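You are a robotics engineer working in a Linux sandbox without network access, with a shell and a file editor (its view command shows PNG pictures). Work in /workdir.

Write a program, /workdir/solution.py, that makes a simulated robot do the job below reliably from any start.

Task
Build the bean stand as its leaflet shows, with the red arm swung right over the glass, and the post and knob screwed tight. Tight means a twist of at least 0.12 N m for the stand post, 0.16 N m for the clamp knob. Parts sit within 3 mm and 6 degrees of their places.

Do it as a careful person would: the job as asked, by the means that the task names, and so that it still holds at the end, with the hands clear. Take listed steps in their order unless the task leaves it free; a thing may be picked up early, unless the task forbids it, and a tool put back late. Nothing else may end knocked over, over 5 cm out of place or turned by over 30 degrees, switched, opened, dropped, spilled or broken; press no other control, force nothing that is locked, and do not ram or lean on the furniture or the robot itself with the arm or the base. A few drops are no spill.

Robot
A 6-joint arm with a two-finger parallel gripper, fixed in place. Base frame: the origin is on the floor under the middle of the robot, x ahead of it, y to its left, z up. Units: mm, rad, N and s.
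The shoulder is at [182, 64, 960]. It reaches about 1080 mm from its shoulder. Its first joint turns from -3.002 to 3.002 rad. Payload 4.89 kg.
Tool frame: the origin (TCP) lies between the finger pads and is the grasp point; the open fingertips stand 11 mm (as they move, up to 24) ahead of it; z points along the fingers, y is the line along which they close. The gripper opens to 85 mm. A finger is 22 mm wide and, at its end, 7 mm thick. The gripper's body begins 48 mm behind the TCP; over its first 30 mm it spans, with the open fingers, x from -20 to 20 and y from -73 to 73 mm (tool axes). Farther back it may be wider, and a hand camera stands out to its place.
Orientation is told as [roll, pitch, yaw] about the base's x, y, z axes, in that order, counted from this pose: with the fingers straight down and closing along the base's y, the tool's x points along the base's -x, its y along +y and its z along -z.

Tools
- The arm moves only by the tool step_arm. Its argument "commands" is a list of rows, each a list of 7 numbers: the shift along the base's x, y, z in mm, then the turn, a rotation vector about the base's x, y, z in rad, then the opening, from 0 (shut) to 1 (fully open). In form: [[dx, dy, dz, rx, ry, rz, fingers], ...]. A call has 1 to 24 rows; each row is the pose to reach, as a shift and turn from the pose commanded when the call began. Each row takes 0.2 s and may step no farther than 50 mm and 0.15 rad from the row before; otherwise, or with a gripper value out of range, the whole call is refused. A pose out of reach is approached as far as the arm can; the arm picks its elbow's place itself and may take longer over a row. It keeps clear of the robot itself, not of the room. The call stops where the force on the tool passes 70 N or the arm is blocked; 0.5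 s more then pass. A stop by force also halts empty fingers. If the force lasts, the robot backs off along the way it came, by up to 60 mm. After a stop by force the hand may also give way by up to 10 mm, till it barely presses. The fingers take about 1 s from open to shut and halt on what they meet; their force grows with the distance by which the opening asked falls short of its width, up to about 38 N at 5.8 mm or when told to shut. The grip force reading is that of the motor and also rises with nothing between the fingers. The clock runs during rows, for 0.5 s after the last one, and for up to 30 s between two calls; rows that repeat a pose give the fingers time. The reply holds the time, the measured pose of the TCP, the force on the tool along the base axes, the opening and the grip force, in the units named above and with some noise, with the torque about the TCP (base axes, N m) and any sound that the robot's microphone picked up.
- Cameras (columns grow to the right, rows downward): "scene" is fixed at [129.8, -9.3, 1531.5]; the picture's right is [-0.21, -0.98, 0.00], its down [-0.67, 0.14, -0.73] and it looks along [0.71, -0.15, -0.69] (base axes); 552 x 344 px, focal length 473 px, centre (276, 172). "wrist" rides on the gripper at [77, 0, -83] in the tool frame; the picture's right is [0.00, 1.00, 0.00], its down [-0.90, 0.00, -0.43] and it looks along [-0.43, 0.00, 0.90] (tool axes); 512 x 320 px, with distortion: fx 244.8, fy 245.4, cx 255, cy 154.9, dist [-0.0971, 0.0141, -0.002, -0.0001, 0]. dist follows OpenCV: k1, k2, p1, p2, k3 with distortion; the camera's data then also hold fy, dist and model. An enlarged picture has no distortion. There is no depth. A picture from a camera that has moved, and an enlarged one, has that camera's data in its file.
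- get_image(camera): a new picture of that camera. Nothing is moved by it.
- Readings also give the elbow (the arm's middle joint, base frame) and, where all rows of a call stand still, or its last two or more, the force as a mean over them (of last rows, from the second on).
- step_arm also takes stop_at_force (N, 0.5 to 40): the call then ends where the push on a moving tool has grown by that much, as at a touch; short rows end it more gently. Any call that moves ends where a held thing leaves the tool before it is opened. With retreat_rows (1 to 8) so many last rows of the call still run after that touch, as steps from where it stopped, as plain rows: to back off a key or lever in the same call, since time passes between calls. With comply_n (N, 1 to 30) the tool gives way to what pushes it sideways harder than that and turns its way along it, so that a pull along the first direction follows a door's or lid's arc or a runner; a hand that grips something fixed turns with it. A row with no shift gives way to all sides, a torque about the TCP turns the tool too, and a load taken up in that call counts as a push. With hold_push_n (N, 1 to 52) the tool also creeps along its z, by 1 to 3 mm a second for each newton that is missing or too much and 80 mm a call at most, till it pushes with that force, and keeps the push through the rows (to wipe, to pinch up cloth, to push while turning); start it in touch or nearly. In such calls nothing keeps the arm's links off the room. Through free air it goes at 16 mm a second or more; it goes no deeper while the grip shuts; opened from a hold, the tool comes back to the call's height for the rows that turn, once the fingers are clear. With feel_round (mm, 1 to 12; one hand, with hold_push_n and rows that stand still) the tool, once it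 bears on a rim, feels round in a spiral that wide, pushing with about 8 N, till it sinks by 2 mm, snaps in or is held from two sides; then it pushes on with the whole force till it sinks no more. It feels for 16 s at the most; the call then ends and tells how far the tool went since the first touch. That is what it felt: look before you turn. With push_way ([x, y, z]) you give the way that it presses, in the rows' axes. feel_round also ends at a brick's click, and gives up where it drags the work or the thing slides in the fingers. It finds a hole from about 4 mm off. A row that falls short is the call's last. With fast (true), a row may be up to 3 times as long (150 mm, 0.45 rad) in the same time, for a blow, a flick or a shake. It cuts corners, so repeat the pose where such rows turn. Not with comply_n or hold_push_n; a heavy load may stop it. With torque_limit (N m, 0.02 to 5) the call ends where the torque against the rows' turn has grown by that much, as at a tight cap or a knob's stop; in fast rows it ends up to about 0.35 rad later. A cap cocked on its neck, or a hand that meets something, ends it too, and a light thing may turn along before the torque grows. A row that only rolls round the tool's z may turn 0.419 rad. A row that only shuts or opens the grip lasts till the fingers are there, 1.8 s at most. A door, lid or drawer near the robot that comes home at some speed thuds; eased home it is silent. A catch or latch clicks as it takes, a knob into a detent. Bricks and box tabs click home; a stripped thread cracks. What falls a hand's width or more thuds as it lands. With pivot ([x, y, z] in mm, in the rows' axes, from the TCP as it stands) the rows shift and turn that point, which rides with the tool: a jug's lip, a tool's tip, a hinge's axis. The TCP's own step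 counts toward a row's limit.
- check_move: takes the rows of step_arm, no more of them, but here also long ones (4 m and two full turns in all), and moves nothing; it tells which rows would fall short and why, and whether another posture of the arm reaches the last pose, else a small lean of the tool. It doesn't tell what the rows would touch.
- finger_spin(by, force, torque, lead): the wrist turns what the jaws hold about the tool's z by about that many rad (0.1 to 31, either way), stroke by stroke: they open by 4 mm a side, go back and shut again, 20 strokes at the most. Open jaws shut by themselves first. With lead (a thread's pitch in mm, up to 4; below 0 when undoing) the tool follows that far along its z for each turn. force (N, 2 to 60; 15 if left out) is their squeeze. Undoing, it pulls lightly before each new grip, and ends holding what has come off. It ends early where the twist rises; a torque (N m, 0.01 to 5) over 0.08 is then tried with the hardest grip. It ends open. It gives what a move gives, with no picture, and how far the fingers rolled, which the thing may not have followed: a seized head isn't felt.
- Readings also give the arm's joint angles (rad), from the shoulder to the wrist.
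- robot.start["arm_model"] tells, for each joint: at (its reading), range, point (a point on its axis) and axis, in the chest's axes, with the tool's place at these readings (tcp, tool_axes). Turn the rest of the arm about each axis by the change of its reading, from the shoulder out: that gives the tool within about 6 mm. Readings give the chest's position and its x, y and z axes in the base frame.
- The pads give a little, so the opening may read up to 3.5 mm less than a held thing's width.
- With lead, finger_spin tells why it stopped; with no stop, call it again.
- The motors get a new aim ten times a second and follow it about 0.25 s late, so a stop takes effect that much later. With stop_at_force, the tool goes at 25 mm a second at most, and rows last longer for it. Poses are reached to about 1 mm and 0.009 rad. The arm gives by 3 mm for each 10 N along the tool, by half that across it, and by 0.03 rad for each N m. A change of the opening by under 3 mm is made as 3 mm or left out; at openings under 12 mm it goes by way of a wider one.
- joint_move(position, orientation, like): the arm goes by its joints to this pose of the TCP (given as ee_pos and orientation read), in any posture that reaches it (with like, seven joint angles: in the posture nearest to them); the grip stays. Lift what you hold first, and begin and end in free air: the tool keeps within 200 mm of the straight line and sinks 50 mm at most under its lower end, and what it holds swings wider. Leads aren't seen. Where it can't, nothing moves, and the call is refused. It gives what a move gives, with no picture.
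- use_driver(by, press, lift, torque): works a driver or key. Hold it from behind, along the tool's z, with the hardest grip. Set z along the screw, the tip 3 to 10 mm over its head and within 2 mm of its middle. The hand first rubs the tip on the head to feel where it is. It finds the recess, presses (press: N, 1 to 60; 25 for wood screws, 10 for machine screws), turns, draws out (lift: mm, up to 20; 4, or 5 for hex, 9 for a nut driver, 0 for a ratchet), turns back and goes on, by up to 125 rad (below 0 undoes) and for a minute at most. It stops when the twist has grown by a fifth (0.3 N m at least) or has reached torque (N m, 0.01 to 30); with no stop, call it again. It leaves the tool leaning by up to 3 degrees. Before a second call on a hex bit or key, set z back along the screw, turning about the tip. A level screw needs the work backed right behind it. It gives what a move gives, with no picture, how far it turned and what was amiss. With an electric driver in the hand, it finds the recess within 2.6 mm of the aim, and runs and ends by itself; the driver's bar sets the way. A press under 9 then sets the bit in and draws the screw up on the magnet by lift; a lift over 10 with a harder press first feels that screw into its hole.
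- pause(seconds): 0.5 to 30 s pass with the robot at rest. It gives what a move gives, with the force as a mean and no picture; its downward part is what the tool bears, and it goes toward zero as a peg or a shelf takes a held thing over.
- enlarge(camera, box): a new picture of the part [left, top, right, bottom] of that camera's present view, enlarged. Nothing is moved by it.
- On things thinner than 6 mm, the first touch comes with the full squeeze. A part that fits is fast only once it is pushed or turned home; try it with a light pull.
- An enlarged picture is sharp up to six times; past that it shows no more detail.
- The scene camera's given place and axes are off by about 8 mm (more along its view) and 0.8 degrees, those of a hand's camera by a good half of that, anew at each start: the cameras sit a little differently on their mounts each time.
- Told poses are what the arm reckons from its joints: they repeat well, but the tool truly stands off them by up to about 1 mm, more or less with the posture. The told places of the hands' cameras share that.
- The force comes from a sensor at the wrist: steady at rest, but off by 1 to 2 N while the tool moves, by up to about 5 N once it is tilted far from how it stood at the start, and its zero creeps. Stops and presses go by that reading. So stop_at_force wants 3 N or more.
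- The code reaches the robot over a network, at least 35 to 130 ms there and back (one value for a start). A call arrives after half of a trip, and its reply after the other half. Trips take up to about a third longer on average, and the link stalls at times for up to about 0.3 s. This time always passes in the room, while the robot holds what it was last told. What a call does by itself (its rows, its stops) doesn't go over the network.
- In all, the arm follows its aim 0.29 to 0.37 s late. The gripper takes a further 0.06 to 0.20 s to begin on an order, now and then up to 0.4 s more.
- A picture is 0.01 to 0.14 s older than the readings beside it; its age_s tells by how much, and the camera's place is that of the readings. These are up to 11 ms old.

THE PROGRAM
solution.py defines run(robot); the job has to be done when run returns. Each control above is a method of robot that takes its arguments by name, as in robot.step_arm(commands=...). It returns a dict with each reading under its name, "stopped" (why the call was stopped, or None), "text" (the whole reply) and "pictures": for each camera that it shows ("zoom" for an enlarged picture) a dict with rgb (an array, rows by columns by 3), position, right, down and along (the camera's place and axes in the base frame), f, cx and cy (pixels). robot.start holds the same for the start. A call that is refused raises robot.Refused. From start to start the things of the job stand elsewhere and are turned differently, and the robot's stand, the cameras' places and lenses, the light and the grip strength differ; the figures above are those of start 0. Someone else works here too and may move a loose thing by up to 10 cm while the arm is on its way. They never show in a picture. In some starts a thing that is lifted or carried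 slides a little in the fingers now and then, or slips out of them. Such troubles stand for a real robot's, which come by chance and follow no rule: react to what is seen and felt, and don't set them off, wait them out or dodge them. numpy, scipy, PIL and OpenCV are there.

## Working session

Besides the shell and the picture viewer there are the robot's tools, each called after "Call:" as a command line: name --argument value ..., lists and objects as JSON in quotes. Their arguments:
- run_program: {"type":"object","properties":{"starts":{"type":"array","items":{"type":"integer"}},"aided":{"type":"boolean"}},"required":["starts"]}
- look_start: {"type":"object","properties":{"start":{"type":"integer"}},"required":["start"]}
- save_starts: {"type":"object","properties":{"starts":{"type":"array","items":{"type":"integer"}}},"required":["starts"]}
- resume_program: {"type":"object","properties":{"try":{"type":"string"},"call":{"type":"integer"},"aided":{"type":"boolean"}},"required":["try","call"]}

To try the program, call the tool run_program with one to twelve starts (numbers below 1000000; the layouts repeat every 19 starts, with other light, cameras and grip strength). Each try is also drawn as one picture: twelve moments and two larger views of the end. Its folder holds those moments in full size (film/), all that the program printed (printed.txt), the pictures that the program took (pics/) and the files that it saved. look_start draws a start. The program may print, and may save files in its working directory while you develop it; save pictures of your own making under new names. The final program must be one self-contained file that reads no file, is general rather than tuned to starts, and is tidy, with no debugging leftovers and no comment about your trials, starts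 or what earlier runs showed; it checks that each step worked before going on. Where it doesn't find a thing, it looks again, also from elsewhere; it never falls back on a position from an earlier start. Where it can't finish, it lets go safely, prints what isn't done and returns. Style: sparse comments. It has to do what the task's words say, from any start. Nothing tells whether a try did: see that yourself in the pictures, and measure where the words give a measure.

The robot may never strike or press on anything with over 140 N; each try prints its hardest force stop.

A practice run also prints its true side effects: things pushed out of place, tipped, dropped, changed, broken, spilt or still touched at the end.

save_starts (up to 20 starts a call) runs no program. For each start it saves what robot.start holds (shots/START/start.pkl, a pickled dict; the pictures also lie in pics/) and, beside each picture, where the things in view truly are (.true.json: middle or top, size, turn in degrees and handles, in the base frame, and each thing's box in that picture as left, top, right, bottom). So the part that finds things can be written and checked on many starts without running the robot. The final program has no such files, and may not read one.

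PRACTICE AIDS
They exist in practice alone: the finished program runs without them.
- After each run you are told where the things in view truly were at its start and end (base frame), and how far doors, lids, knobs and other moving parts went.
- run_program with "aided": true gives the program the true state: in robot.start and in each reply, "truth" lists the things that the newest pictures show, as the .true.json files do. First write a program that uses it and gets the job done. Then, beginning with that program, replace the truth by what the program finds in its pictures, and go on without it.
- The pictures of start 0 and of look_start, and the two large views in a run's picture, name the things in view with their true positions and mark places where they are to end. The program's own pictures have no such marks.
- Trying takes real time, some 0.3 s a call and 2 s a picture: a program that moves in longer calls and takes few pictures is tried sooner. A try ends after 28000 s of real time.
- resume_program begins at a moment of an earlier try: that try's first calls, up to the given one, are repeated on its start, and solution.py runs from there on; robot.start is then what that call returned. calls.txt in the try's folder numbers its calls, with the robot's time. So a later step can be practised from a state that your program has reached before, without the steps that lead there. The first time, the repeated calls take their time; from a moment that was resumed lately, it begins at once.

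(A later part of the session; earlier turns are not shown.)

```bash
cd /workdir; cat dev/p6_scene.py
```

```text
# ---------------------------------------------------------------- what stands where

PLAINEST_FIRST = ("base", "hopper", "cradle", "cover", "arm", "knob", "sleeve", "rod", "glass", "post")
FOOT_HEIGHTS = {"hopper": [0.0, 6.0], "rod": [24.0, 0.0], "post": [3.0]}  # of the parts that may stand in the rack


def standing_rests(name):
    return [Frame(UP * height) for height in FOOT_HEIGHTS.get(name, [0.0])]


def all_rests(name):
    """A sleeve on its head is as good as one on its foot."""
    return standing_rests(name) + [rest for rest in SHAPES[name].falls if name != "sleeve" or rest.axes[2, 2] > -0.9]


class Scene:
    """What is known of the bench and the parts, and the ways to look at them and to get past them."""

    def __init__(self, robot):
        self.robot, self.hand, self.mount = robot, Hand(robot), Mount()
        self.linkage = self.hand.linkage
        self.survey_height = self.linkage.pivot[2] + 120
        self.bench = self.white = None
        self.frames = {}
        self.fixtures = np.empty((0, 3))
        self.held, self.hold = None, None
        self.done = []
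        self.first_views, self.far_views = [], []

    def skins(self, without=()):
        return np.vstack([np.empty((0, 3))] + [frame.outer(SHAPES[name].skin) for name, frame in self.frames.items()
                                               if name not in (self.held, *without)])

    # ---- moving

    def relief(self, without=(), astray=False):
        """astray: each loose part also counts wherever someone may have moved it."""
        tops = [self.fixtures, self.skins(without)]
        for name, frame in self.frames.items():
            if astray and name not in ("base", "post", "rod", self.held, *self.done):
                top = frame.outer(SHAPES[name].skin)[:, 2].max()
                tops += [circle(r, top, 2 * r) + frame.at * [1, 1, 0] for r in (40, 70, 100)]
        return Relief(np.vstack(tops), self.bench)

    def carried(self, slid=False):
        """Points on the hand and on what it holds, in tool axes. slid: also where that may have slid to."""
        points = [hand_points(self.hand.opening)]
        if self.held:
            part = self.hold.outer(SHAPES[self.held].skin[::9])
            slack = np.clip(tip_reach(self.hand.opening) - part[:, 2].min() - 10, 0, 40)
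            points += [part, part + UP * slack] if slid else [part]
        return np.vstack(points)

    def route(self, start, goal, step):
        """Poses that lead to the goal over everything on the way, but no higher than that needs."""
        smeared, relief = self.relief(astray=True), self.relief()
        slid, points = self.carried(slid=True), self.carried()
        best = (np.inf, None)
        for tuck in (0, 50, 110, 180):
            level = self.bench
            for _ in range(6):
                ends = [np.array([*pose[:2], max(pose[2], level), *pose[3:]]) for pose in (start, goal)]
                corners = [start, ends[0], *(self.linkage.drawn_in(end, tuck) for end in ends if tuck), ends[1], goal]
                legs = [[self.linkage.within_reach(pose) for pose in self.hand.line(a, b, 12.0, 0.07)]
                        for a, b in zip(corners[:-1], corners[1:])]
                across = [pose for leg in [legs[0][-1:], *legs[1:-1]] for pose in leg]
                rises = np.array([smeared.rise(self.linkage.bulk(pose, slid)) for pose in across])
                if rises.max() < 1:
                    break
                level = max(pose[2] + rise for pose, rise in zip(across, rises) if rise >= 1)
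            else:
                continue
            bent = [pose for leg, end in ((legs[0], start), (legs[-1], goal)) for pose in leg if apart(pose, end) > 2]
            cost = max(level - min(start[2], goal[2]), 0) + 0.6 * tuck
            if cost < best[0] and all(relief.clearance(self.linkage.bulk(pose, points)) > 0 for pose in bent):
                best = (cost, corners)
            if best[0] < 0.6 * tuck + 90:
                break
        if best[1] is None:
            raise Trouble("no way within reach")
        return [self.linkage.within_reach(pose) for a, b in zip(best[1][:-1], best[1][1:])
                if not np.allclose(a, b, atol=0.01) for pose in self.hand.line(a, b, step)] + [goal] * 2

    def travel(self, goal):
        if not self.hand.follow(self.route(self.hand.pose, goal, 32.0 if self.held else 42.0)):
            raise Trouble("the arm was stopped on its way")
        if np.linalg.norm(self.hand.measured.at - goal[:3]) > 1.0:
            self.hand.adopt()
            self.hand.go(goal)

    # ---- looking

    def view(self):
        blocks = hand_blocks(self.hand.opening)
        if self.held:
            points = self.hold.outer(SHAPES[self.held].skin)
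            blocks.append((points.min(0) - 3, points.max(0) + 3))
        return Picture(self.robot.get_image(camera="wrist")["pictures"]["wrist"], self.mount, blocks)

    def expected_view(self, tool):
        """The picture's geometry with the tool at that frame."""
        lens = tool @ Frame(LENS_AT, LENS_AXES.T)
        data = dict(self.robot.start["pictures"]["wrist"], position=lens.at, right=lens.axes[:, 0],
                    down=lens.axes[:, 1], along=lens.axes[:, 2])
        return Picture(data, self.mount, hand_blocks(self.hand.opening))

    def close_up(self, shape, frame, margin=5.0, shift=0.0):
        """An enlarged picture of a part, with room for it to have shifted so."""
        whole = self.expected_view(self.hand.measured)
        points = frame.outer(outline(whole, shape, frame)[0])
        if len(points) < 12:
            raise Unseen("the part is out of view")
        uv = np.clip(whole.pixels(np.vstack([points, points + shift])), 0, whole.size)
        half = (uv.max(0) - uv.min(0)) / 2 + margin * whole.scale(points.mean(0)) + 2
        half = whole.size / 2 * np.clip((2 * half / whole.size).max(), 1 / 6, 0.98)
        middle = np.clip((uv.max(0) + uv.min(0)) / 2, half + 1, whole.size - half - 1)
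        box = [int(v) for v in (*(middle - half), *(middle + half))]
        return Picture(self.robot.enlarge(camera="wrist", box=box)["pictures"]["zoom"], self.mount, whole.blocks)

    def screens(self, name, frame, tool=None):
        """The other parts that may hide some of this one."""
        near = [(SHAPES[other], where) for other, where in self.frames.items()
                if other not in (name, self.held) and not SHAPES[other].clear and apart(where.at, frame.at) < 200]
        if self.held and tool:
            near.append((SHAPES[self.held], tool @ self.hold))
        return near

    def note_frame(self, name, frame):
        if name == "base":
            for other in self.done:
                self.frames[other] = frame @ self.frames["base"].inverse() @ self.frames[other]
        self.frames[name] = frame

    def measure(self, name, slide=4.0, seated=False, lifts=0):
        """Fits a part that is about where it is thought to be in an enlarged picture, and notes its frame."""
        shape, frame = SHAPES[name], self.frames[name]
        picture = self.close_up(shape, frame, slide + 3)
        others = self.screens(name, frame, picture.tool)
        frame = slide_onto(picture, shape, frame, slide, others, lifts)
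        seated = seated or name in self.done
        lean = 0.03 if seated and name in ("arm", "hopper", "rod", "cover") else 0.0
        turn = 0.0 if shape.round and stands(frame) else 0.03
        doubt = [2, 2, 1.5 if seated else 0.3, lean, lean, turn]
        frame, share, _ = fit_part([picture], shape, frame, doubt, others=others)
        note("measure", name, picture, shape, frame, share, others, np.degrees(frame.axes[:2, 2]), frame.at - self.frames[name].at)
        if share < 0.3:
            raise Trouble(f"the {name} is not where it was expected")
        self.note_frame(name, frame)
        return frame

    def viewpoints(self, point):
        """Poses from which the camera looks down on that point from near by, best first."""
        relief, points, found = self.relief(), self.carried(), []
        for turn in np.arange(-7, 8) * 0.4:
            pose = np.array([*point + UP * 110, self.linkage.bearing(point) + turn, 0.0])
            pose = self.linkage.within_reach(pose)
            pose[2] += max(relief.rise(tool_frame(pose).outer(points)), 0)
            pose = self.linkage.within_reach(pose)
            tool = tool_frame(pose)
            view = self.expected_view(tool)
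            if self.linkage.spare(pose) >= 0 and relief.clearance(tool.outer(points)) >= 10 and view.shows(point):
                hidden = relief.clearance(np.linspace(point, view.lens.at, 30)[9:]) < 0
                found.append((np.linalg.norm(view.lens.at - point) + 150 * hidden + 10 * abs(turn), pose))
        return [pose for _, pose in sorted(found, key=lambda option: option[0])]

    def check_neighbours(self):
        """Makes sure that the loose parts in view still stand where they stood."""
        picture, relief = self.view(), Relief(self.fixtures, self.bench)
        for name, frame in self.frames.items():
            shape = SHAPES[name]
            sight = np.linspace(frame.outer(shape.middle), picture.lens.at, 30)[3:]
            in_view = picture.shows(frame.outer(shape.spots)).mean() >= 0.8 and relief.clearance(sight) >= 0
            if name in (*self.done, "post") or not in_view:
                continue
            others = self.screens(name, frame)
            if len(outline(picture, shape, frame, others)[0]) > 0.7 * len(outline(picture, shape, frame)[0]):
                score = judge([picture], shape, frame, self.white, others)[0]
                log("  neighbour", name, score)
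                if score < 0.15:
                    raise Trouble(f"the {name} is not where it was")

    # ---- surveying

    def view_from(self, radius, azimuth, tilt=0.0):
        at = self.linkage.pivot + radius * heading(azimuth)
        pose = self.linkage.within_reach(np.array([*at[:2], self.survey_height, azimuth, tilt]))
        if not self.hand.go(pose, step=32.0 if self.held else 45.0):
            raise Trouble("the arm was stopped while looking round")
        return self.view()

    def fan(self, spread):
        """Two rows of pictures, from arcs so near the robot that nothing can be in the way."""
        self.hand.climb(self.survey_height)
        return [[self.view_from(radius, azimuth)
                 for azimuth in way * np.linspace(-spread, spread, int(spread * (radius - 77) / 42) + 2)]
                for radius, way in ((440, 1), (600, -1))]

    def views_toward(self, places):
        """Rows of pictures from just short of these places."""
        rows, visited = [], []
        for place in sorted(places, key=self.linkage.bearing):
            if all(apart(place, other) > 130 for other in visited):
                visited.append(place)
                out = place - self.linkage.pivot
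                radius, azimuth = max(np.hypot(*out[:2]) - 160, 440), np.arctan2(out[1], out[0])
                rows.append([self.view_from(radius, azimuth + side / radius) for side in (-75, 0, 75)])
        return rows

    def overview(self, pictures):
        return Overview(pictures, self.bench, self.white, self.linkage.pivot[:2] + [300, -600],
                        self.linkage.pivot[:2] + [1080, 650])

    def rated(self, name, frames, pictures):
        """The frames, fitted to the pictures and each with its score, best first."""
        found = [judge(pictures, SHAPES[name], frame, self.white, self.screens(name, frame)) for frame in frames]
        return sorted(found, key=lambda option: -option[0])

    def proposals(self, name, overview, rests, on=None):
        taken = cKDTree(self.skins([name, on, *self.done * (name == "base")]))
        frames = [frame for rest in rests for frame in overview.likely_frames(SHAPES[name], rest, taken, 5)]
        if name == "base" and self.done:
            frames = [frame for frame in frames if abs(wrap(frame.yaw - self.frames[name].yaw)) < 1.5]
        return frames

    def find(self, names, pictures):
        """Notes where these parts stand. Returns those that were not found."""
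        overview, missing = None, []
        for name in sorted(names, key=PLAINEST_FIRST.index):
            options = self.rated(name, [self.frames[name]] if name in self.frames else [], pictures)
            if not options or options[0][0] < 0.55:
                overview = overview or self.overview(pictures)
                options += self.rated(name, self.proposals(name, overview, standing_rests(name)), pictures)
            score, frame = max(options, key=lambda option: option[0], default=(0.0, None))
            log("  find", name, np.sort([o[0] for o in options])[::-1][:4], frame and off_truth(name, frame))
            if score > 0.28:
                self.note_frame(name, frame)
            else:
                missing.append(name)
        return missing

    def over_base(self, name, point):
        return (name != "base" and "base" in self.frames
                and SHAPES["base"].bodies[-1].holds(self.frames["base"].inner(point) * [1, 1, 0] + UP))

    def possible_places(self, name, pictures):
        """Where and how a part may lie, on the bench or on the base: scores and frames, best first."""
        overview, rests = self.overview(pictures), all_rests(name)
        on_base = self.proposals(name, overview, [Frame(UP * PLATE_TOP) @ rest for rest in rests], on="base")
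        on_base = [frame for frame in on_base if self.over_base(name, frame.outer(SHAPES[name].middle))]
        return self.rated(name, self.proposals(name, overview, rests) + on_base, pictures)

    def relocate(self, name, pictures):
        """Finds a part however it lies, and makes sure of it from close by. Returns whether it was found."""
        shape, visited, sightings = SHAPES[name], [], [(0.0, None)]
        changed = [picture.changed_since(old) for picture in pictures for old in self.first_views
                   if old is not picture and np.linalg.norm(old.told.at - picture.told.at) < 4]
        options = self.possible_places(name, pictures)
        if name in self.frames:
            options += [(score + 0.3, frame) for score, frame in self.rated(name, [self.frames[name]], pictures)]
        if changed:
            options += [(3 * score, frame) for score, frame in self.possible_places(name, changed)]
        options.sort(key=lambda option: -option[0])
        log("  relocate", name, [(round(s, 2), f.outer(shape.middle).round(), round(np.degrees(leaning(f)))) for s, f in options[:8]], true_middle(name))
        for score, frame in options:
            if score < 0.1 or len(visited) == 8 or sightings[-1][0] > shape.sure:
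                break
            if all(apart(frame.outer(shape.middle), old) > 22 for old in visited):
                visited.append(frame.outer(shape.middle))
                sightings.append(self.look_closely(name, frame))
        cover, frame = max(sightings, key=lambda sighting: sighting[0])
        if cover > shape.likely:
            self.note_frame(name, frame)
        return cover > shape.likely

    def look_closely(self, name, guess):
        """How a part lies near a guessed frame, from two enlarged pictures: the share of it seen, and its frame."""
        shape, middle = SHAPES[name], guess.outer(SHAPES[name].middle)
        poses, pictures = self.viewpoints(middle), []
        for pose in poses[:1] + [pose for pose in poses if abs(wrap(pose[3] - poses[0][3])) > 1.1][:1]:
            self.travel(pose)
            pictures.append(self.close_up(shape, guess, 35))
        keep_close(self, name, [guess], pictures)
        frames = [guess]
        for level in [0.0] + [PLATE_TOP] * bool(self.over_base(name, middle)):
            for rest in all_rests(name):
                frames += scour(pictures, shape, rest, np.array([*middle[:2], self.bench + level]), 30)
        fits = self.close_fits(name, frames, pictures)
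        if not fits or fits[0][0] < shape.sure:
            rough = [frame for _, frame in fits[:2] + self.rated(name, frames, pictures)[:2]]
            propped = [prop_up(pictures, shape, frame, self.bench) for frame in rough]
            fits = sorted(fits + self.close_fits(name, propped, pictures), key=lambda fit: -fit[0])
        note("close", name, pictures[0], shape, fits[0][1], fits[0][0], (), np.degrees(leaning(fits[0][1]))) if fits else log("  nothing there")
        return fits[0] if fits else (0.0, None)

    def close_fits(self, name, frames, pictures):
        """The likeliest of these frames, fitted to the pictures, each with the share of it seen: best first."""
        shape, fits = SHAPES[name], []
        rough = [judge(pictures, shape, frame, self.white, self.screens(name, frame), lift=4.0) for frame in frames]
        for score, frame in sorted(rough, key=lambda option: -option[0])[:8]:
            lean = 0.0 if leaning(frame) < 0.01 else 0.05
            doubt = [2, 2, 2, lean, lean, lean if shape.round else 0.05]
            if score > 0.15:
                frame, _, matches = fit_part(pictures, shape, frame, doubt, others=self.screens(name, frame))
                seen = np.concatenate([match.stretches_seen(frame) for match in matches])
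                fits.append((seen.sum() / (len(seen) + 10), frame))
        return sorted(fits, key=lambda fit: -fit[0])

    def note_fixtures(self, rows):
        near, far = (surfaces(views, self.skins(), 4.5) for views in (rows, [self.far_views]))
        near = near[(near[:, 2] > self.bench + 14) & (near[:, 2] < self.survey_height - 50)]
        near = near[cKDTree(near).query(near, 8)[0][:, -1] < 6]
        self.fixtures = np.vstack([near, boards(far[far[:, 2] < self.survey_height - 50], self.bench)])

    def calibrate_camera(self):
        """Looks at a few round parts from many sides to learn how the camera sits."""
        names = [name for name in ("cover", "cradle", "knob", "sleeve") if name in self.frames]
        if not names:
            raise Trouble("no part is in sight")
        relief, points, choices = self.relief(), hand_points(FULL_OPENING), []
        for name in names:
            target, poses = self.frames[name].at, []
            for yaw, tilt, distance in [(0, 0, 330), (0, -0.35, 260), (-1.5, 0, 230), (-1.5, 0.45, 330), (0, 0.45, 230),
                                        (0, 0, 170), (1.5, 0, 330), (1.5, 0.45, 230), (2.8, 0, 230), (2.8, 0.45, 330)]:
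                for more in (0, 60):
                    pose = np.array([0, 0, 0, self.linkage.bearing(target) + yaw, tilt])
                    pose[:3] = target - tool_frame(pose).outer(LENS_AT + (distance + more) * LENS_AXES[2])
                    eye = tool_frame(pose).outer(LENS_AT)
                    if (self.linkage.spare(pose) > 5 and relief.clearance(tool_frame(pose).outer(points)) >= 22
                            and relief.clearance(np.linspace(target, eye, 30)[8:]) > 0):
                        poses.append(pose)
                        break
            merit = len(poses) - apart(target, self.linkage.pivot) / 150 - 0.3 * names.index(name)
            choices.append((merit, name, poses))
        _, target, poses = max(choices)
        pictures = {name: [] for name in names}
        for pose in poses:
            self.travel(pose)
            whole = self.expected_view(self.hand.measured)
            seen = [name for name in names if whole.shows(self.frames[name].outer(circle(40, 15))).all()]
            for name in sorted(seen, key=lambda name: (name != target, len(pictures[name])))[:2]:
                pictures[name].append(self.close_up(SHAPES[name], self.frames[name], 28))
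        sightings = [(SHAPES[name], self.frames[name], pictures[name]) for name in names if len(pictures[name]) > 1]
        self.bench, scatter = calibrate(self.mount, sightings, self.bench)
        log("calibrated", self.mount.error[:3], np.degrees(self.mount.error[3:]), self.bench, scatter, [len(p) for n, _, p in sightings])
        if scatter > 0.3:
            raise Trouble("the camera could not be calibrated")

    def first_look(self):
        """Finds the bench and calibrates the camera. Returns the pictures taken."""
        self.frames, self.mount.error = {}, np.zeros(6)
        rows = self.fan(0.45)
        self.first_views = sum(rows, [])
        self.far_views = [self.view_from(600, azimuth, tilt=-0.75) for azimuth in np.linspace(-0.85, 0.85, 12)]
        self.bench, self.white = bench_look(surfaces(rows, self.skins(), 0), self.first_views)
        log("bench", self.bench, self.white)
        self.find([name for name, shape in SHAPES.items() if shape.round], self.first_views)
        self.note_fixtures(rows)
        self.calibrate_camera()
        self.frames = {}
        self.travel(self.linkage.within_reach(np.array([*self.hand.pose[:2], self.survey_height, 0.0, 0.0])))
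        return rows

    def survey(self, doubtful=(), rows=None):
        """Brings all up to date. The doubtful parts may have fallen, and are looked at from close by."""
        for spread in (0.45, 0.85):
            rows = rows or self.fan(spread)
            loose = [name for name in SHAPES if name not in (self.held, *self.done, *doubtful)]
            missing = self.find(loose, sum(rows, []))
            rows += self.views_toward([frame.at for name, frame in self.frames.items()
                                       if name in (*doubtful, *missing) or name in loose
                                       and apart(frame.at, self.linkage.pivot) > 760])
            missing = self.find(loose, sum(rows, []))
            self.note_fixtures(rows)
            if doubtful or missing:
                doubtful = [name for name in (*doubtful, *missing) if not self.relocate(name, sum(rows, []))]
                self.note_fixtures(rows)
            if not doubtful:
                return
            rows = None
        raise Trouble(f"the {doubtful[0]} cannot be found")
```

```bash
cd /workdir; sed -n 1,340p dev/p7_job.py
```

```text
# ---------------------------------------------------------------- the job

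@dataclass
class Grasp:
    width: float  # between the pads
    tips: float  # height of the fingertips over the part's foot
    depth: float  # from the fingertips to the middle of the contact
    x: float = 0.0  # along the part
    shut: float = 0.0  # the opening asked for


@dataclass
class Seat:
    on: str  # the part that takes it
    x: float  # where along that part
    height: float  # of its foot over that part's foot, when home
    entry: float  # how far above home it first meets anything
    turns: float = 0.0  # of its thread


GRASPS = {
    "cradle": Grasp(58, 8.5, 8), "glass": Grasp(57, 47, 18, shut=52), "post": Grasp(12, 82, 18),
    "sleeve": Grasp(21.5, 8, 11), "arm": Grasp(14, 3.5, 5, x=50), "knob": Grasp(35.7, 5, 7),
    "hopper": Grasp(56, 58, 13), "rod": Grasp(12, 76, 14), "cover": Grasp(23.5, 11.3, 6.3),
}
POST_BY_ITS_BODY = Grasp(20, 63.5, 4)
ARM_BY_ITS_RING = Grasp(38, 2, 6, x=SPAN)
ARM_BY_ITS_HUB = Grasp(26, 6, 8)
COVER_WITH_THE_HOPPER = Grasp(56.5, -7, 9)
FALLEN_GRASPS = {
    "cradle": [Grasp(58, 14, 6)], "glass": [Grasp(53.5, 42, 8, shut=47)], "sleeve": [Grasp(21.5, 19, 5)],
    "post": [Grasp(20, 50, 6), Grasp(20, 24, 6), Grasp(12, 88, 5)], "knob": [Grasp(35.7, 14, 4)],
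    "hopper": [Grasp(56, 67, 10)], "rod": [Grasp(12, 60, 6), Grasp(12, 36, 6), Grasp(12, 86, 6)],
    "cover": [Grasp(23.5, 18, 3), Grasp(57, 8, 8)], "arm": [Grasp(26, 9, 8), Grasp(38, 7, 6, x=SPAN)],
}
SLANTS = (0, 0.25, 0.5, 0.65, 0.8, 0.95, 1.1, -0.3, -0.6)  # of the hand, toward the top of a fallen part
BRINK = 1.25  # a lean at which a flat part is set on its edge, to tip upright

# In the leaflet's order.
SEATS = {
    "cradle": Seat("base", SPAN, 14.2, 5), "glass": Seat("cradle", 0, 4.2, 20),
    "post": Seat("base", 0, 14.3, 9.5, turns=3), "sleeve": Seat("post", 0, 71.2, 61),
    "arm": Seat("post", 0, 101.2, 31), "knob": Seat("post", 0, 122.8, 9.5, turns=6),
    "hopper": Seat("arm", SPAN, -16.0, 30), "rod": Seat("hopper", 0, 22.0, 12), "cover": Seat("hopper", 0, 78.8, 49),
}
THREAD_PITCH = 1.25
SNUG, FIRM = 0.11, 0.25
TIGHT = {"post": 0.12, "knob": 0.16}
PLAY = 0.8  # of the hopper and the rod in the arm's ring
ATTEMPTS = 7


def in_hand(grasp, tilt, flip=False):
    """A part's frame in the tool's, when it is taken upright with the tool tilted so."""
    height = grasp.tips + grasp.depth * np.cos(tilt) + 8 * abs(np.sin(tilt))
    axes = tool_frame([0, 0, 0, 0, tilt]).axes.T @ spin(UP * np.pi * flip)
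    contact = np.array([0, 0, tip_reach(grasp.width) - grasp.depth])
    return Frame(contact - axes @ [grasp.x, 0, height], axes)


def hold_tilt(hold):
    """The tool's tilt when the part that it holds so is upright."""
    axis = FINGERS_DOWN @ hold.axes[:, 2]
    return -np.arctan2(axis[0], axis[2])


def pose_for(hold, foot, yaw, lean=0.0):
    """The pose that has a held part's foot at that point: upright, or leaning toward the fingers' level."""
    tilt = hold_tilt(hold)
    pose = np.array([0, 0, 0, yaw, tilt - np.sign(tilt) * lean])
    pose[:3] = foot - tool_frame(pose).outer(hold.at)
    return pose


def on_its_side(name, frame):
    """The arm, lying so, cannot be righted by a tilt of the hand."""
    return name == "arm" and abs(frame.axes[2, 1]) > 0.7


def cheapest(options):
    """Of options that begin with their cost, the cheapest one that is possible at all; or None."""
    return min((option for option in options if option[0] < np.inf), key=lambda option: option[0], default=None)


class Job(Scene):
    def __init__(self, robot):
        super().__init__(robot)
        self.grasp = None
        self.free_spots = None
        self.blocked = []
        self.retrying = False

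    # ---- planning

    def home(self, name):
        """The frame at which a part is to end."""
        seat = SEATS[name]
        under = self.frames[seat.on]
        foot = under.outer([seat.x, 0, seat.height])
        return upright(foot, self.frames["base"].yaw) if name == "arm" else Frame(foot, under.axes)

    def is_home(self, name):
        """Whether the part is on its seat, be it still at the start of its thread."""
        frame, home = self.frames[name], self.home(name)
        return (name != self.held and stands(frame) and apart(frame.at, home.at) < 4
                and -4 < frame.at[2] - home.at[2] < 2.5 + SEATS[name].turns * THREAD_PITCH)

    def mouth(self, name):
        """Where the part's foot first meets anything on its way home."""
        if name == "cover":
            return self.frames["rod"].outer(UP * SHAPES["rod"].height)
        return self.home(name).outer(UP * SEATS[name].entry)

    def hover(self, name):
        """How far above home the part is clear of all that it goes into."""
        return 75.0 if name == "rod" else SEATS[name].entry + 15

    def look_height(self, name):
        return SHAPES[name].height - GRASPS[name].tips + 45

    def pose_cost(self, relief, poses, points, rise):
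        """The cost of having the hand at these poses and that far above: low with room and reach to spare."""
        spare = min(self.linkage.spare(pose + [0, 0, up, 0, 0]) for pose in poses for up in (0, rise))
        room = min(relief.clearance(self.linkage.bulk(pose, points)) for pose in poses) if spare >= 0 else -1
        if room < 0:
            return np.inf
        tool = tool_frame(poses[0])
        tried = sum(apart(tool.at, old.at) < 20 and abs(tool.axes[:, 1] @ old.axes[:, 1]) > 0.85
                    for old in self.blocked)
        return 60 / (room + 2) + 40 / (spare + 4) + 0.5 * abs(poses[0][3] - self.linkage.bearing(poses[0])) + 12 * tried

    def choose_yaw(self, relief, hold, foot, opening, rise, yaws=None, sweep=(0.0,), sight=None, lean=0.0):
        """The best yaw for having a part, held so, at that foot: its cost and itself."""
        points = hand_points(min(opening, FULL_OPENING))
        bearing = self.linkage.bearing(foot)
        best = (np.inf, None)
        for yaw in bearing + (np.arange(-22, 23) * 0.13 if yaws is None else wrap(np.array(yaws) - bearing)):
            poses = [pose_for(hold, foot, yaw + turn, lean) for turn in sweep]
            cost = self.pose_cost(relief, poses, points, rise)
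            if cost < best[0] and sight is not None:
                eye = tool_frame(poses[0] + [0, 0, rise, 0, 0]).outer(LENS_AT)
                cost += 3 * (relief.rise(np.linspace(sight, eye, 30)[8:]) > 15)
            if cost < best[0]:
                best = (cost, yaw)
        return best

    def choose_place(self, name, hold):
        """The cost and the yaw of putting a part, held so, in its seat."""
        seat, home = SEATS[name], self.home(name)
        if abs(hold_tilt(hold)) > (0.06 if seat.turns else 0.85):
            return np.inf, None
        yaws = [home.yaw - (tool_frame(pose_for(hold, home.at, 0.0)) @ hold).yaw] if name == "arm" else None
        sweep = (0.0, -0.9, -1.8, -2.6) if seat.turns else (0.0,)
        in_line = [other for other in self.done if apart(self.frames[other].at, home.at) < 15]
        relief = self.relief([name, "base", *in_line])
        return self.choose_yaw(relief, hold, home.at, GRASPS[name].width + 14, self.hover(name), yaws, sweep)

    def choose_spot(self, name, hold, width, lean):
        """The cost and the pose of putting a held part down on the bench, leaning by no more than it did."""
        shape, relief, options = SHAPES[name], self.relief([name]), []
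        spread = circle(shape.length / 2 if not shape.round or lean > 0.3 else shape.bodies[0].radius, 3)
        spread = np.vstack([spread * [k, k, 1] for k in (0.3, 0.65, 1)])
        rated = [(relief.rise(spot + spread) + 0.02 * abs(apart(spot, self.linkage.pivot) - 680), spot)
                 for spot in self.free_spots]
        spots = []
        for _, spot in sorted(rated, key=lambda option: option[0]):
            if (len(spots) < 5 and relief.clearance(spot + spread * [0.8, 0.8, 1]) >= 3
                    and all(apart(spot, other) > 50 for other in spots)):
                spots.append(spot)
        for resting in sorted([0.0] + [BRINK] * shape.flat + [leaning(rest) for rest in shape.falls if shape.round]):
            if options or resting > lean + 0.1:
                break
            tool = tool_frame(pose_for(hold, UP, 0.0, resting))
            middle = shape.let_go(tool @ hold).outer(shape.middle)
            centred = Frame(tool.inner([*middle[:2], (tool @ hold).outer(shape.skin)[:, 2].min()]), hold.axes)
            for spot in spots:
                inward = self.linkage.bearing(spot) + np.pi * (hold_tilt(hold) <= 0)
                yaws = inward + np.arange(-3, 4) * 0.2 if resting and not shape.flat else None
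                cost, yaw = self.choose_yaw(relief, centred, spot, width + 18, 80, yaws, lean=resting)
                if yaw is not None:
                    options.append((cost + 40 * resting, pose_for(centred, spot, yaw, resting)))
        return cheapest(options) or (np.inf, None)

    def choose_grasp(self, name, grasp, play, onward=None):
        """The hold and the yaw for taking a standing part. onward: the cost of what follows, for a hold."""
        frame, relief = self.frames[name], self.relief([name])
        best = (np.inf, None, None)
        for tilt in (0.0, 0.15, -0.15, 0.3, -0.3, 0.42, -0.42, 0.52, 0.62, 0.72):
            for flip in (False, True) if name == "arm" else (False,):
                cost = 12 * abs(tilt) + 2 * flip
                if cost + 5 > best[0]:
                    continue
                hold = in_hand(grasp, tilt, flip)
                yaws = [frame.yaw - np.pi * flip] if name == "arm" else None
                taking, yaw = self.choose_yaw(relief, hold, frame.at, grasp.width + play, self.look_height(name), yaws,
                                              sight=frame.at + UP * SHAPES[name].height)
                if yaw is not None:
                    cost += taking + (onward(hold) if onward else 0)
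                    best = min(best, (cost, hold, yaw), key=lambda choice: choice[0])
        if best[1] is None:
            raise NoWay(f"no way to take the {name}")
        return best[1:]

    def choose_fallen_grasp(self, name, play):
        """The grasp, hold and pose for taking a part that is not upright, slantwise, so that it can be raised."""
        shape, frames, relief = SHAPES[name], [self.frames[name]], self.relief([name])
        lean, skin, options = leaning(frames[0]), frames[0].outer(shape.skin), []
        itself, floor = Relief(skin, self.bench), skin[:, 2].min()
        if name == "sleeve":
            frames.append(frames[0] @ Frame(UP * shape.height, FINGERS_DOWN))
        grasps = [] if on_its_side(name, frames[0]) else FALLEN_GRASPS[name]
        for frame, grasp, side, slant in product(frames, grasps, (1, -1), SLANTS):
            contact, points = frame.outer([grasp.x, 0, grasp.tips]), hand_points(min(grasp.width + play, FULL_OPENING))
            top = frame.axes[:, 2] if shape.round else contact - frame.outer([SPAN / 2, 0, grasp.tips])
            depth = min(grasp.depth, (contact[2] - floor - 2 - 11 * abs(np.sin(slant))) / np.cos(slant))
            bearing, ways = self.linkage.bearing(contact), []
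            for toward in np.arange(16) * np.pi / 8 if shape.round and lean > 3 else [np.arctan2(top[1], top[0])]:
                pose = np.array([0, 0, 0, bearing + wrap(toward + np.pi * (side < 0) - bearing), side * slant])
                pose[:3] = contact - tool_frame(pose).outer(UP * (tip_reach(grasp.width) - depth))
                if itself.clearance(tool_frame(pose).outer(points)) >= 0:
                    ways.append((self.pose_cost(relief, [pose], points, 70) + max(-depth, 0), pose))
            if cheapest(ways):
                cost, pose = cheapest(ways)
                hold = tool_frame(pose).inverse() @ frame
                options.append((cost + self.choose_spot(name, hold, grasp.width, lean)[0], grasp, hold, pose))
        if not cheapest(options):
            raise NoWay(f"no way to take the fallen {name}")
        return cheapest(options)[1:]

    def vantage(self, name, pose, mouth):
        """A pose near the given one from which the held part hides little of this one about its mouth."""
        shape, frame, relief, options = SHAPES[name], self.frames[name], self.relief(), []
        for back, side in [(45, 0), (30, 0), (30, 35), (30, -35), (0, 50), (0, -50), (-25, 55), (-25, -55), (0, 0)]:
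            shifted = pose + [*(heading(pose[3]) * back + heading(pose[3] + np.pi / 2) * side), 0, 0]
            shifted[2] += max(relief.rise(tool_frame(shifted).outer(self.carried())) - 10, 0)
            if self.linkage.spare(shifted) >= 0:
                tool = tool_frame(shifted)
                points = outline(self.expected_view(tool), shape, frame, self.screens(name, frame, tool))[0]
                seen = np.sum(np.linalg.norm(frame.outer(points) - mouth, axis=1) < 40)
                options.append((-seen * (1 - abs(side) / 500 - (shifted[2] - pose[2]) / 300), shifted))
        if not options:
            raise Trouble(f"no way to look at the {name}")
        return cheapest(options)[1]

    # ---- taking and putting down

    def measure_hold(self):
        """Sees how the held part, which is about upright, sits in the fingers."""
        shape, reach = SHAPES[self.held], tip_reach(self.grasp.width)
        tool = self.hand.measured
        frame = tool @ self.hold
        play = max(frame.at[2] + shape.height - tool.outer(UP * reach)[2], 3.0)
        picture = self.close_up(shape, frame, 7.0, -UP * play)
        tool = picture.tool
        contact = Frame(tool.outer(UP * (reach - self.grasp.depth)), spin(UP * self.hand.pose[3]))
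        slides = combinations(np.arange(-3, 3.1), 0, -np.arange(-3, play + 1), 0, np.arange(-8, 9) * 0.025, 0)
        costs = np.minimum(np.abs(slides), 12) @ [0.01, 0, 0.004, 0, 0.6, 0]
        frame = search(picture, shape, tool @ self.hold, slides, 1.0, pivot=contact, costs=costs)
        frame, share, _ = fit_part([picture], shape, frame, [1, 0.4, 1, 0.004, 0.02, 0.004], axes=tool.axes)
        hold = tool.inverse() @ frame
        note("hold", self.held, picture, shape, frame, share, (), hold.at - self.hold.at, np.degrees(Rotation.from_matrix(hold.axes @ self.hold.axes.T).as_rotvec()))
        if share < 0.25:
            raise Trouble(f"the {self.held} is not seen in the fingers")
        self.hold = hold

    def come_down(self, name, goal):
        if not self.hand.go(goal, stop_at_force=6):
            self.blocked.append(tool_frame(goal))
            raise Trouble(f"the fingers met something on the way down to the {name}")

    def straddle(self, name, hold, yaw, opening):
        """Comes down round a standing part with open fingers, looking at it on the way."""
        hand, before = self.hand, self.frames[name]
        hand.grip(opening)
        above = np.array([0, 0, self.look_height(name), 0, 0])
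        self.travel(pose_for(hold, before.at, yaw) + above)
        frame = self.measure(name, 6.0, lifts=np.arange(-6, 7, 2) if name == "hopper" else 0)
        if name not in self.done and not self.retrying:
            self.check_neighbours()
        goal = pose_for(hold, frame.at, yaw + wrap(frame.yaw - before.yaw) * (name == "arm"))
        hand.go(goal + above, goal + above - [0, 0, 35, 0, 0])
        self.come_down(name, goal)
        with suppress(Unseen):
            if name not in self.done and apart(self.measure(name, 3.0).at, frame.at) > 2.5:
                raise Trouble(f"the {name} has moved")

    def close_on(self, name, grasp, hold):
        self.hand.grip(grasp.shut)
        log("gripped", name, self.hand.measured.inner(self.frames[name].at) - hold.at, self.hand.opening, self.hand.reading["gripper_force"], self.hand.pose[3:])
        if abs(self.hand.opening - grasp.width + 0.8) > 3:
            raise Trouble(f"the fingers missed the {name}")
        self.held, self.hold, self.grasp = name, hold, grasp

    def pick_standing(self, name, play):
        """Takes a part such that it can be put in as it is held, or else such that it can be put down."""
        ways = []
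        if SEATS[name].on in ("base", *self.done):
            ways.append((GRASPS[name], lambda hold: self.choose_place(name, hold)[0]))
        for grasp in [GRASPS[name]] + [ARM_BY_ITS_HUB, ARM_BY_ITS_RING] * (name == "arm"):
            ways.append((grasp, lambda hold, width=grasp.width: self.choose_spot(name, hold, width, 0.0)[0]))
        for grasp, onward in ways:
            with suppress(NoWay):
                hold, yaw = self.choose_grasp(name, grasp, play, onward)
                self.straddle(name, hold, yaw, grasp.width + play)
                return self.close_on(name, grasp, hold)
        raise NoWay(f"no way to take the {name}")

    def pick_fallen(self, name, play):
        grasp, hold, goal = self.choose_fallen_grasp(name, play)
        self.hand.grip(grasp.width + play)
        self.travel(goal + [0, 0, 70, 0, 0])
        self.come_down(name, goal)
        self.close_on(name, grasp, hold)

    def pick(self, name):
        """Takes a part with the fingers opened wide, or narrowly if room is short. Returns whether there was a way."""
        for play in (22, 10):
            with suppress(NoWay):
                (self.pick_standing if stands(self.frames[name]) else self.pick_fallen)(name, play)
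                return True
        return False

    def pick_neighbour(self, name):
        """Takes a loose part that is in the way of this one. Returns whether there was one to take."""
        skin = cKDTree(self.frames[name].outer(SHAPES[name].skin))
        gaps = {other: skin.query(self.frames[other].outer(SHAPES[other].spots))[0].min()
                for other in SEATS if other not in (name, *self.done)}
        return any(self.pick(other) for other in sorted(gaps, key=gaps.get) if gaps[other] < 35)

    def drag_clear(self, name):
        """Draws a low part toward free room and into reach under the shut fingertips, or rolls the arm off its side."""
        hand, shape, frame, relief = self.hand, SHAPES[name], self.frames[name], self.relief([name])
        skin, middle, points, options = frame.outer(shape.skin), frame.outer(shape.middle), hand_points(0), []
        ways = np.arange(16) * np.pi / 8
        if on_its_side(name, frame):
            middle, ways = frame.outer([SPAN, 0, 7]), np.arctan2(-frame.axes[1, 2], -frame.axes[0, 2])
        top = np.array([*middle[:2], skin[apart(skin, middle) < 12, 2].max()])
        for way, turn, tilt in combinations(ways, np.arange(-6, 7) * 0.45, (0, -0.6, 0.6)):
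            pose = np.array([0, 0, 0, self.linkage.bearing(top) + turn, tilt])
```

```bash
cd /workdir; sed -n 341,660p dev/p7_job.py
```

```text
            pose[:3] = top - tool_frame(pose).outer([-11 * np.sign(tilt), 0, tip_reach(0)])
            shifts = np.outer([0, 15, 30, 45], heading(way))
            cost = self.pose_cost(relief, [pose + [*shift, 0, 0] for shift in shifts], points, 60) + 20 * abs(tilt)
            cost += 200 * sum(relief.crowding(frame.outer(shape.spots) + shift) for shift in shifts)
            options.append((cost + max(apart(top + shifts[-1], self.linkage.pivot) - 800, 0) / 5, pose, shifts[-1]))
        if not cheapest(options) or stands(frame) and shape.height > 60:
            raise NoWay(f"no way to take the {name}")
        _, pose, shift = cheapest(options)
        hand.grip(0)
        self.travel(pose + [0, 0, 60, 0, 0])
        hand.go(pose + [0, 0, 10, 0, 0], pose - [0, 0, 12, 0, 0], step=5, stop_at_force=4)
        log("dragging", name, hand.pose - pose, shift, hand.reading["contact_force"])
        hand.go(hand.raised(-0.8), hand.raised(-0.8) + [*shift, 0, 0], step=5, stop_at_force=12)
        self.frames[name] = Frame(frame.at + 0.7 * (hand.pose - pose)[:3] * [1, 1, 0], frame.axes)
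        hand.climb(hand.pose[2] + 60)
        self.look_again(name)

    def look_again(self, name):
        seen, frame = self.look_closely(name, self.frames[name])
        if seen < 0.31:
            raise Trouble(f"the {name} did not stay where it was put")
        self.frames[name] = frame

    def set_down(self):
        """Puts the held part on a free spot of the bench, upright if there is a way."""
        hand, name, shape, width = self.hand, self.held, SHAPES[self.held], self.grasp.width
        goal = self.choose_spot(name, self.hold, width, leaning(hand.measured @ self.hold))[1]
        if goal is None:
            raise Trouble(f"no room to put the {name} down")
        self.travel(goal + [0, 0, 50, 0, 0])
        planned = tool_frame(goal) @ self.hold
        if stands(planned):
            with suppress(Trouble):
                self.measure_hold()
            goal = pose_for(self.hold, planned.at, goal[3])
            hand.go(goal + [0, 0, 50, 0, 0])
        hand.go(goal - [0, 0, 4, 0, 0], step=5, stop_at_force=4)
        frame = hand.measured @ self.hold
        log("set down", name, frame.at - planned.at, np.degrees(np.arccos(min(frame.axes[2, 2], 1))), goal[3:])
        foot = np.array([*frame.at[:2], planned.at[2]])
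        self.frames[name] = upright(foot, frame.yaw) if stands(planned) else shape.let_go(Frame(foot, planned.axes))
        self.held = None
        hand.grip(width + 18)
        hand.climb(hand.pose[2] + 80)
        if not stands(planned):
            self.look_again(name)

    def fetch(self, name):
        """Takes a part such that it can be put in, if need be by way of a better place on the bench."""
        for _ in range(6):
            if not (self.held or self.pick(name) or self.pick_neighbour(name)):
                self.drag_clear(name)
            elif self.grasp is GRASPS[name] and self.choose_place(name, self.hold)[1] is not None:
                return
            else:
                self.set_down()
        raise Trouble(f"no way to hold the {name} for putting it in")

    # ---- putting in

    def bring(self, name):
        """Brings the held part to just over its seat. Returns the yaw to put it in with."""
        hand, seat = self.hand, SEATS[name]
        yaw = self.choose_place(name, self.hold)[1]
        guide = "rod" if name == "cover" else seat.on
        over = pose_for(self.hold, self.home(name).at + UP * self.hover(name), yaw)
        self.travel(self.vantage(guide, over, self.mouth(name)))
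        for other in dict.fromkeys(["base"] * (name == "arm") + [seat.on, guide]):
            self.measure(other)
        self.measure_hold()
        if self.choose_place(name, self.hold)[1] is None:
            raise Trouble(f"the {name} has slid too far in the fingers")
        if name == "arm":
            yaw += wrap(self.home(name).yaw - (tool_frame(pose_for(self.hold, UP, yaw)) @ self.hold).yaw)
        goal = pose_for(self.hold, self.mouth(name) + UP * 4, yaw)
        above = [*goal[:2], max(hand.pose[2], goal[2]), *goal[3:]]
        hand.go(hand.raised(above[2] - hand.pose[2]), above, *[goal] * (name != "rod"), step=20)
        self.measure_hold()
        log("over seat", name, (hand.measured @ self.hold).at - self.mouth(name), goal[3:])
        return yaw

    def insert(self, name):
        hand, seat = self.hand, SEATS[name]
        yaw = self.bring(name)
        home, mouth = self.home(name), self.mouth(name)
        hand.go(pose_for(self.hold, mouth + UP * 3, yaw), step=5, stop_at_force=6)
        way = unit(home.at - mouth)
        for attempt in range(4):
            depth = (home.at - (hand.measured @ self.hold).at) @ way + 4
            if attempt % 2 == 0:
                hand.go(hand.pose + [*(way * depth), 0, 0], step=5, stop_at_force=8, comply_n=1.5)
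            else:
                hand.follow([hand.pose] * 4, hold_push_n=8, feel_round=1.5 + attempt, push_way=[*map(float, way)])
            hand.adopt()
            short = (hand.measured @ self.hold).at - home.at
            log("inserted", name, attempt, short, hand.reading["contact_force"])
            if short[2] < seat.turns * THREAD_PITCH + 3.5:
                break
        else:
            raise Trouble(f"the {name} did not go in")
        self.frames[name], self.held = home, None
        if seat.turns:
            self.run_down(2 * np.pi * seat.turns - 1.8)
            if name == "knob":
                self.twist(SNUG)
        hand.grip(GRASPS[name].width + 14)
        hand.go(hand.raised(self.look_height(name) - 15 + 25 * (name in ("sleeve", "cover"))), step=20)
        self.measure(name, 3.0, seated=True)
        log("placed", name, (frame := self.frames[name]).at - home.at, np.degrees(frame.axes[:2, 2]), np.degrees(wrap(frame.yaw - home.yaw)), self.frames["base"].inner(frame.at), true_yaws(self.robot))

    def fit(self, name):
        if not self.is_home(name):
            self.fetch(name)
            self.insert(name)
        if not self.is_home(name):
            raise Trouble(f"the {name} does not sit in its place")
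        self.done.append(name)

    # ---- screwing

    def run_down(self, angle):
        """Spins the part between the fingers down the free length of its thread."""
        while angle > 0.3:
            reading = self.robot.finger_spin(by=min(angle, 15.6), force=25, torque=0.08, lead=THREAD_PITCH)
            self.hand.reading = reading
            self.hand.adopt()
            log(reading["text"].splitlines()[-2:], self.hand.pose)
            if "stopped" in reading["text"]:
                return
            angle -= max(float(reading["fingers rolled"]), 0.5)

    def felt_twist(self, pauses=2):
        readings = [self.hand.reading] + [self.robot.pause(seconds=0.5) for _ in range(pauses)]
        return float(np.mean([reading["moment"][2] for reading in readings]))

    def twist(self, torque, enough=np.inf, snug=False):
        """Turns what stands between the open fingers, step by step, until it resists with that torque.

        Where the fingers slip first, a twist that passes enough again and again will do.
        """
        hand, opening, felt = self.hand, self.hand.opening, [0.0]
        first = self.linkage.bearing(hand.pose) + 1.6
        advance = -np.array([0, 0, THREAD_PITCH / (2 * np.pi), 1, 0])
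        for _ in range(3):
            hand.go([*hand.pose[:3], first, 0.0])
            rest = self.felt_twist(5)
            hand.grip(0)
            while hand.pose[3] > first - 3.2:
                hand.go(hand.pose + advance * (0.07 if snug or max(felt) > 0.09 else 0.22))
                felt.append(self.felt_twist() - rest)
                if felt[-1] > torque or sum(value > enough for value in felt) > 3:
                    log("  twist", np.array(felt[-14:]), len(felt), hand.reading["contact_force"])
                    hand.grip(opening)
                    return
            log("  twist on", np.array(felt[-14:]), hand.reading["contact_force"])
            hand.grip(opening)
        raise Trouble("the thread does not come tight")

    def tighten(self, name):
        grasp = POST_BY_ITS_BODY if name == "post" else GRASPS[name]
        hold = in_hand(grasp, 0.0)
        self.straddle(name, hold, self.choose_place(name, hold)[1], grasp.width + 14)
        gap = self.frames[name].at[2] - self.home(name).at[2]
        if gap > 2:
            self.run_down(2 * np.pi * gap / THREAD_PITCH)
            self.hand.grip(grasp.width + 14)
        self.twist(FIRM, 1.2 * TIGHT[name], snug=name == "knob" and gap <= 2)
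        self.hand.go(self.hand.raised(self.look_height(name)), step=20)
        log("tightened", name, true_yaws(self.robot))
        self.frames[name] = self.home(name)
        self.measure("base")
        gap = self.measure(name).at[2] - self.home(name).at[2]
        log("placed", name, self.frames[name].at - self.home(name).at)
        if gap > 2.5:
            raise Trouble(f"the {name} is not screwed right down")

    # ---- swinging the arm

    def swing(self, angle):
        """Takes what stands between the open fingers, and by it swings the arm about the post."""
        hand, hub, opening = self.hand, self.frames["arm"].at, self.hand.opening
        hand.grip(0)
        arc = [np.array([*upright(hub, turn).outer(hand.pose[:3] - hub), hand.pose[3] + turn, hand.pose[4]])
               for turn in np.linspace(0, angle, 6)]
        hand.follow(arc + arc[-1:], stop_at_force=6)
        log("swung", np.degrees(angle), hand.reading["contact_force"], hand.opening)
        hand.grip(opening)
        for name in self.done[self.done.index("arm"):]:
            self.frames[name] = upright(hub, angle) @ upright(hub).inverse() @ self.frames[name]

    def swing_arm(self, lead=0.0):
        """Swings the arm over the glass, and by the lead beyond. Returns whether it had to be moved."""
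        more = 0.0
        for attempt in range(4):
            hold, yaw = self.choose_grasp("arm", ARM_BY_ITS_RING, 18)
            self.travel(self.linkage.within_reach(
                pose_for(hold, self.frames["arm"].at, yaw) + [0, 0, self.look_height("arm") + 20, 0, 0]))
            self.measure("base")
            arm = upright(self.frames["arm"].at, self.frames["arm"].yaw)
            picture = self.close_up(SHAPES["arm"], arm, 25)
            turns = combinations(0, 0, [-1, 0, 1], 0, [0, 0.025, 0.05], np.arange(-0.3, 0.3, 0.008))
            self.frames["arm"] = search(picture, SHAPES["arm"], arm, turns, 1.2, self.screens("arm", arm), arm)
            off = wrap(self.home("arm").yaw + lead - self.measure("arm", 1.5).yaw)
            log("arm off by", np.degrees(off), true_yaws(self.robot))
            if abs(off) < (0.007 + 0.002 * attempt if attempt else 0.011):
                return attempt > 0
            more += np.clip(off, -0.02, 0.02) * (attempt > 0)
            self.straddle("arm", hold, yaw + wrap(self.frames["arm"].yaw - arm.yaw), ARM_BY_ITS_RING.width + 14)
            self.swing(wrap(self.home("arm").yaw + lead - self.frames["arm"].yaw) + more)
        raise Trouble("the arm does not stay over the glass")

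    def clamp_arm(self):
        """Tightens the knob with the arm over the glass. The knob drags the arm along a little."""
        self.swing_arm(lead=0.01)
        for _ in range(4):
            self.tighten("knob")
            if not self.swing_arm():
                return
        raise Trouble("the arm does not stay over the glass")

    def keep_over_glass(self, name, grasp, leeway):
        """Makes sure that the hopper is still over the glass, or else swings it back by the part fitted last."""
        middle = SHAPES["hopper"].middle
        for attempt in range(4):
            for pose in self.viewpoints(self.frames["hopper"].outer(middle))[:1]:
                self.travel(pose)
            aside = self.measure("base").inner(self.measure("hopper", 6.0).outer(middle))[1]
            log("hopper aside", aside, self.frames["base"].inner(self.frames["hopper"].outer(UP * 42)), true_offsets(self.robot))
            if abs(aside) < leeway + 0.3 * attempt:
                return
            self.straddle(name, *self.choose_grasp(name, grasp, 14), grasp.width + 14)
            self.swing(-(aside + PLAY * np.sign(aside)) / SPAN)
        raise Trouble("the hopper does not stay over the glass")

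    # ---- the whole

    def begin(self):
        self.hand.adopt()
        self.survey(rows=self.first_look())
        places = np.array([frame.at[:2] for frame in self.frames.values()])
        spots = combinations(*(np.arange(low, high, 20) for low, high in zip(places.min(0), places.max(0))), self.bench)
        self.free_spots = spots[Delaunay(places).find_simplex(spots[:, :2]) >= 0]

    def recover(self, name, trouble):
        """Gets the hand clear after a trouble with that part, and looks anew at how things stand."""
        hand, name = self.hand, self.held or name
        hand.adopt()
        if self.held and (isinstance(trouble, Dropped) or hand.opening < self.grasp.width - 4.5):
            frame, home = hand.measured @ self.hold, self.home(name)
            below = upright([*frame.at[:2], self.bench], frame.yaw)
            self.frames[name] = home if apart(frame.at, home.at) < 20 else below
            self.held = None
        if not self.held:
            hand.grip(max(hand.opening, GRASPS[name].width) + 14)
        hand.climb(self.survey_height)
        if not self.held:
            hand.grip(FULL_OPENING)
        self.survey([name] * (name not in (self.held, *self.done)))

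    def persist(self, name, step):
        """Does a step with that part, and begins it anew after each trouble."""
        trouble = None
        for attempt in range(ATTEMPTS):
            self.retrying = attempt > 0
            try:
                if trouble and name:
                    self.recover(name, trouble)
                if self.held and attempt > 1:
                    self.set_down()
                return step()
            except (Trouble, ValueError, self.robot.Refused) as error:
                trouble = error
                print(f"Trouble: {trouble}.")
                log("RETRY", repr(trouble), self.hand.reading["t"], self.hand.pose, "" if isinstance(trouble, Trouble) else traceback.format_exc())
        raise Trouble(str(trouble))

    def withdraw(self):
        """Puts down whatever is held, and takes the hand away."""
        hand = self.hand
        hand.adopt()
        if self.held:
            with suppress(Trouble, ValueError, self.robot.Refused):
                hand.climb(self.survey_height)
                self.set_down()
        if self.held:
            with suppress(Dropped):
                hand.go(hand.raised(self.bench - hand.pose[2]), step=5, stop_at_force=4)
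        hand.grip(hand.opening + 14)
        hand.climb(self.survey_height)


def run(robot):
    job = Job(robot)
    after = {
        "post": ("screwing the post tight", partial(job.tighten, "post")),
        "knob": ("clamping the arm over the glass", job.clamp_arm),
        "rod": ("checking the hopper's place", partial(job.keep_over_glass, "rod", GRASPS["rod"], 1.2)),
        "cover": ("the last check", partial(job.keep_over_glass, "cover", COVER_WITH_THE_HOPPER, 1.8)),
    }
    steps = [(None, "finding the parts", job.begin)]
    for name in SEATS:
        steps.append((name, f"fitting the {name}", partial(job.fit, name)))
        if name in after:
            steps.append((name, *after[name]))
    try:
        while steps:
            job.persist(steps[0][0], steps[0][2])
            steps.pop(0)
        print("The bean stand is built.")
    except Trouble as trouble:
        print(f"Stopped: {trouble}. Not done: {', '.join(words for _, words, _ in steps)}.")
    with suppress(Trouble, robot.Refused):
        job.withdraw()
```

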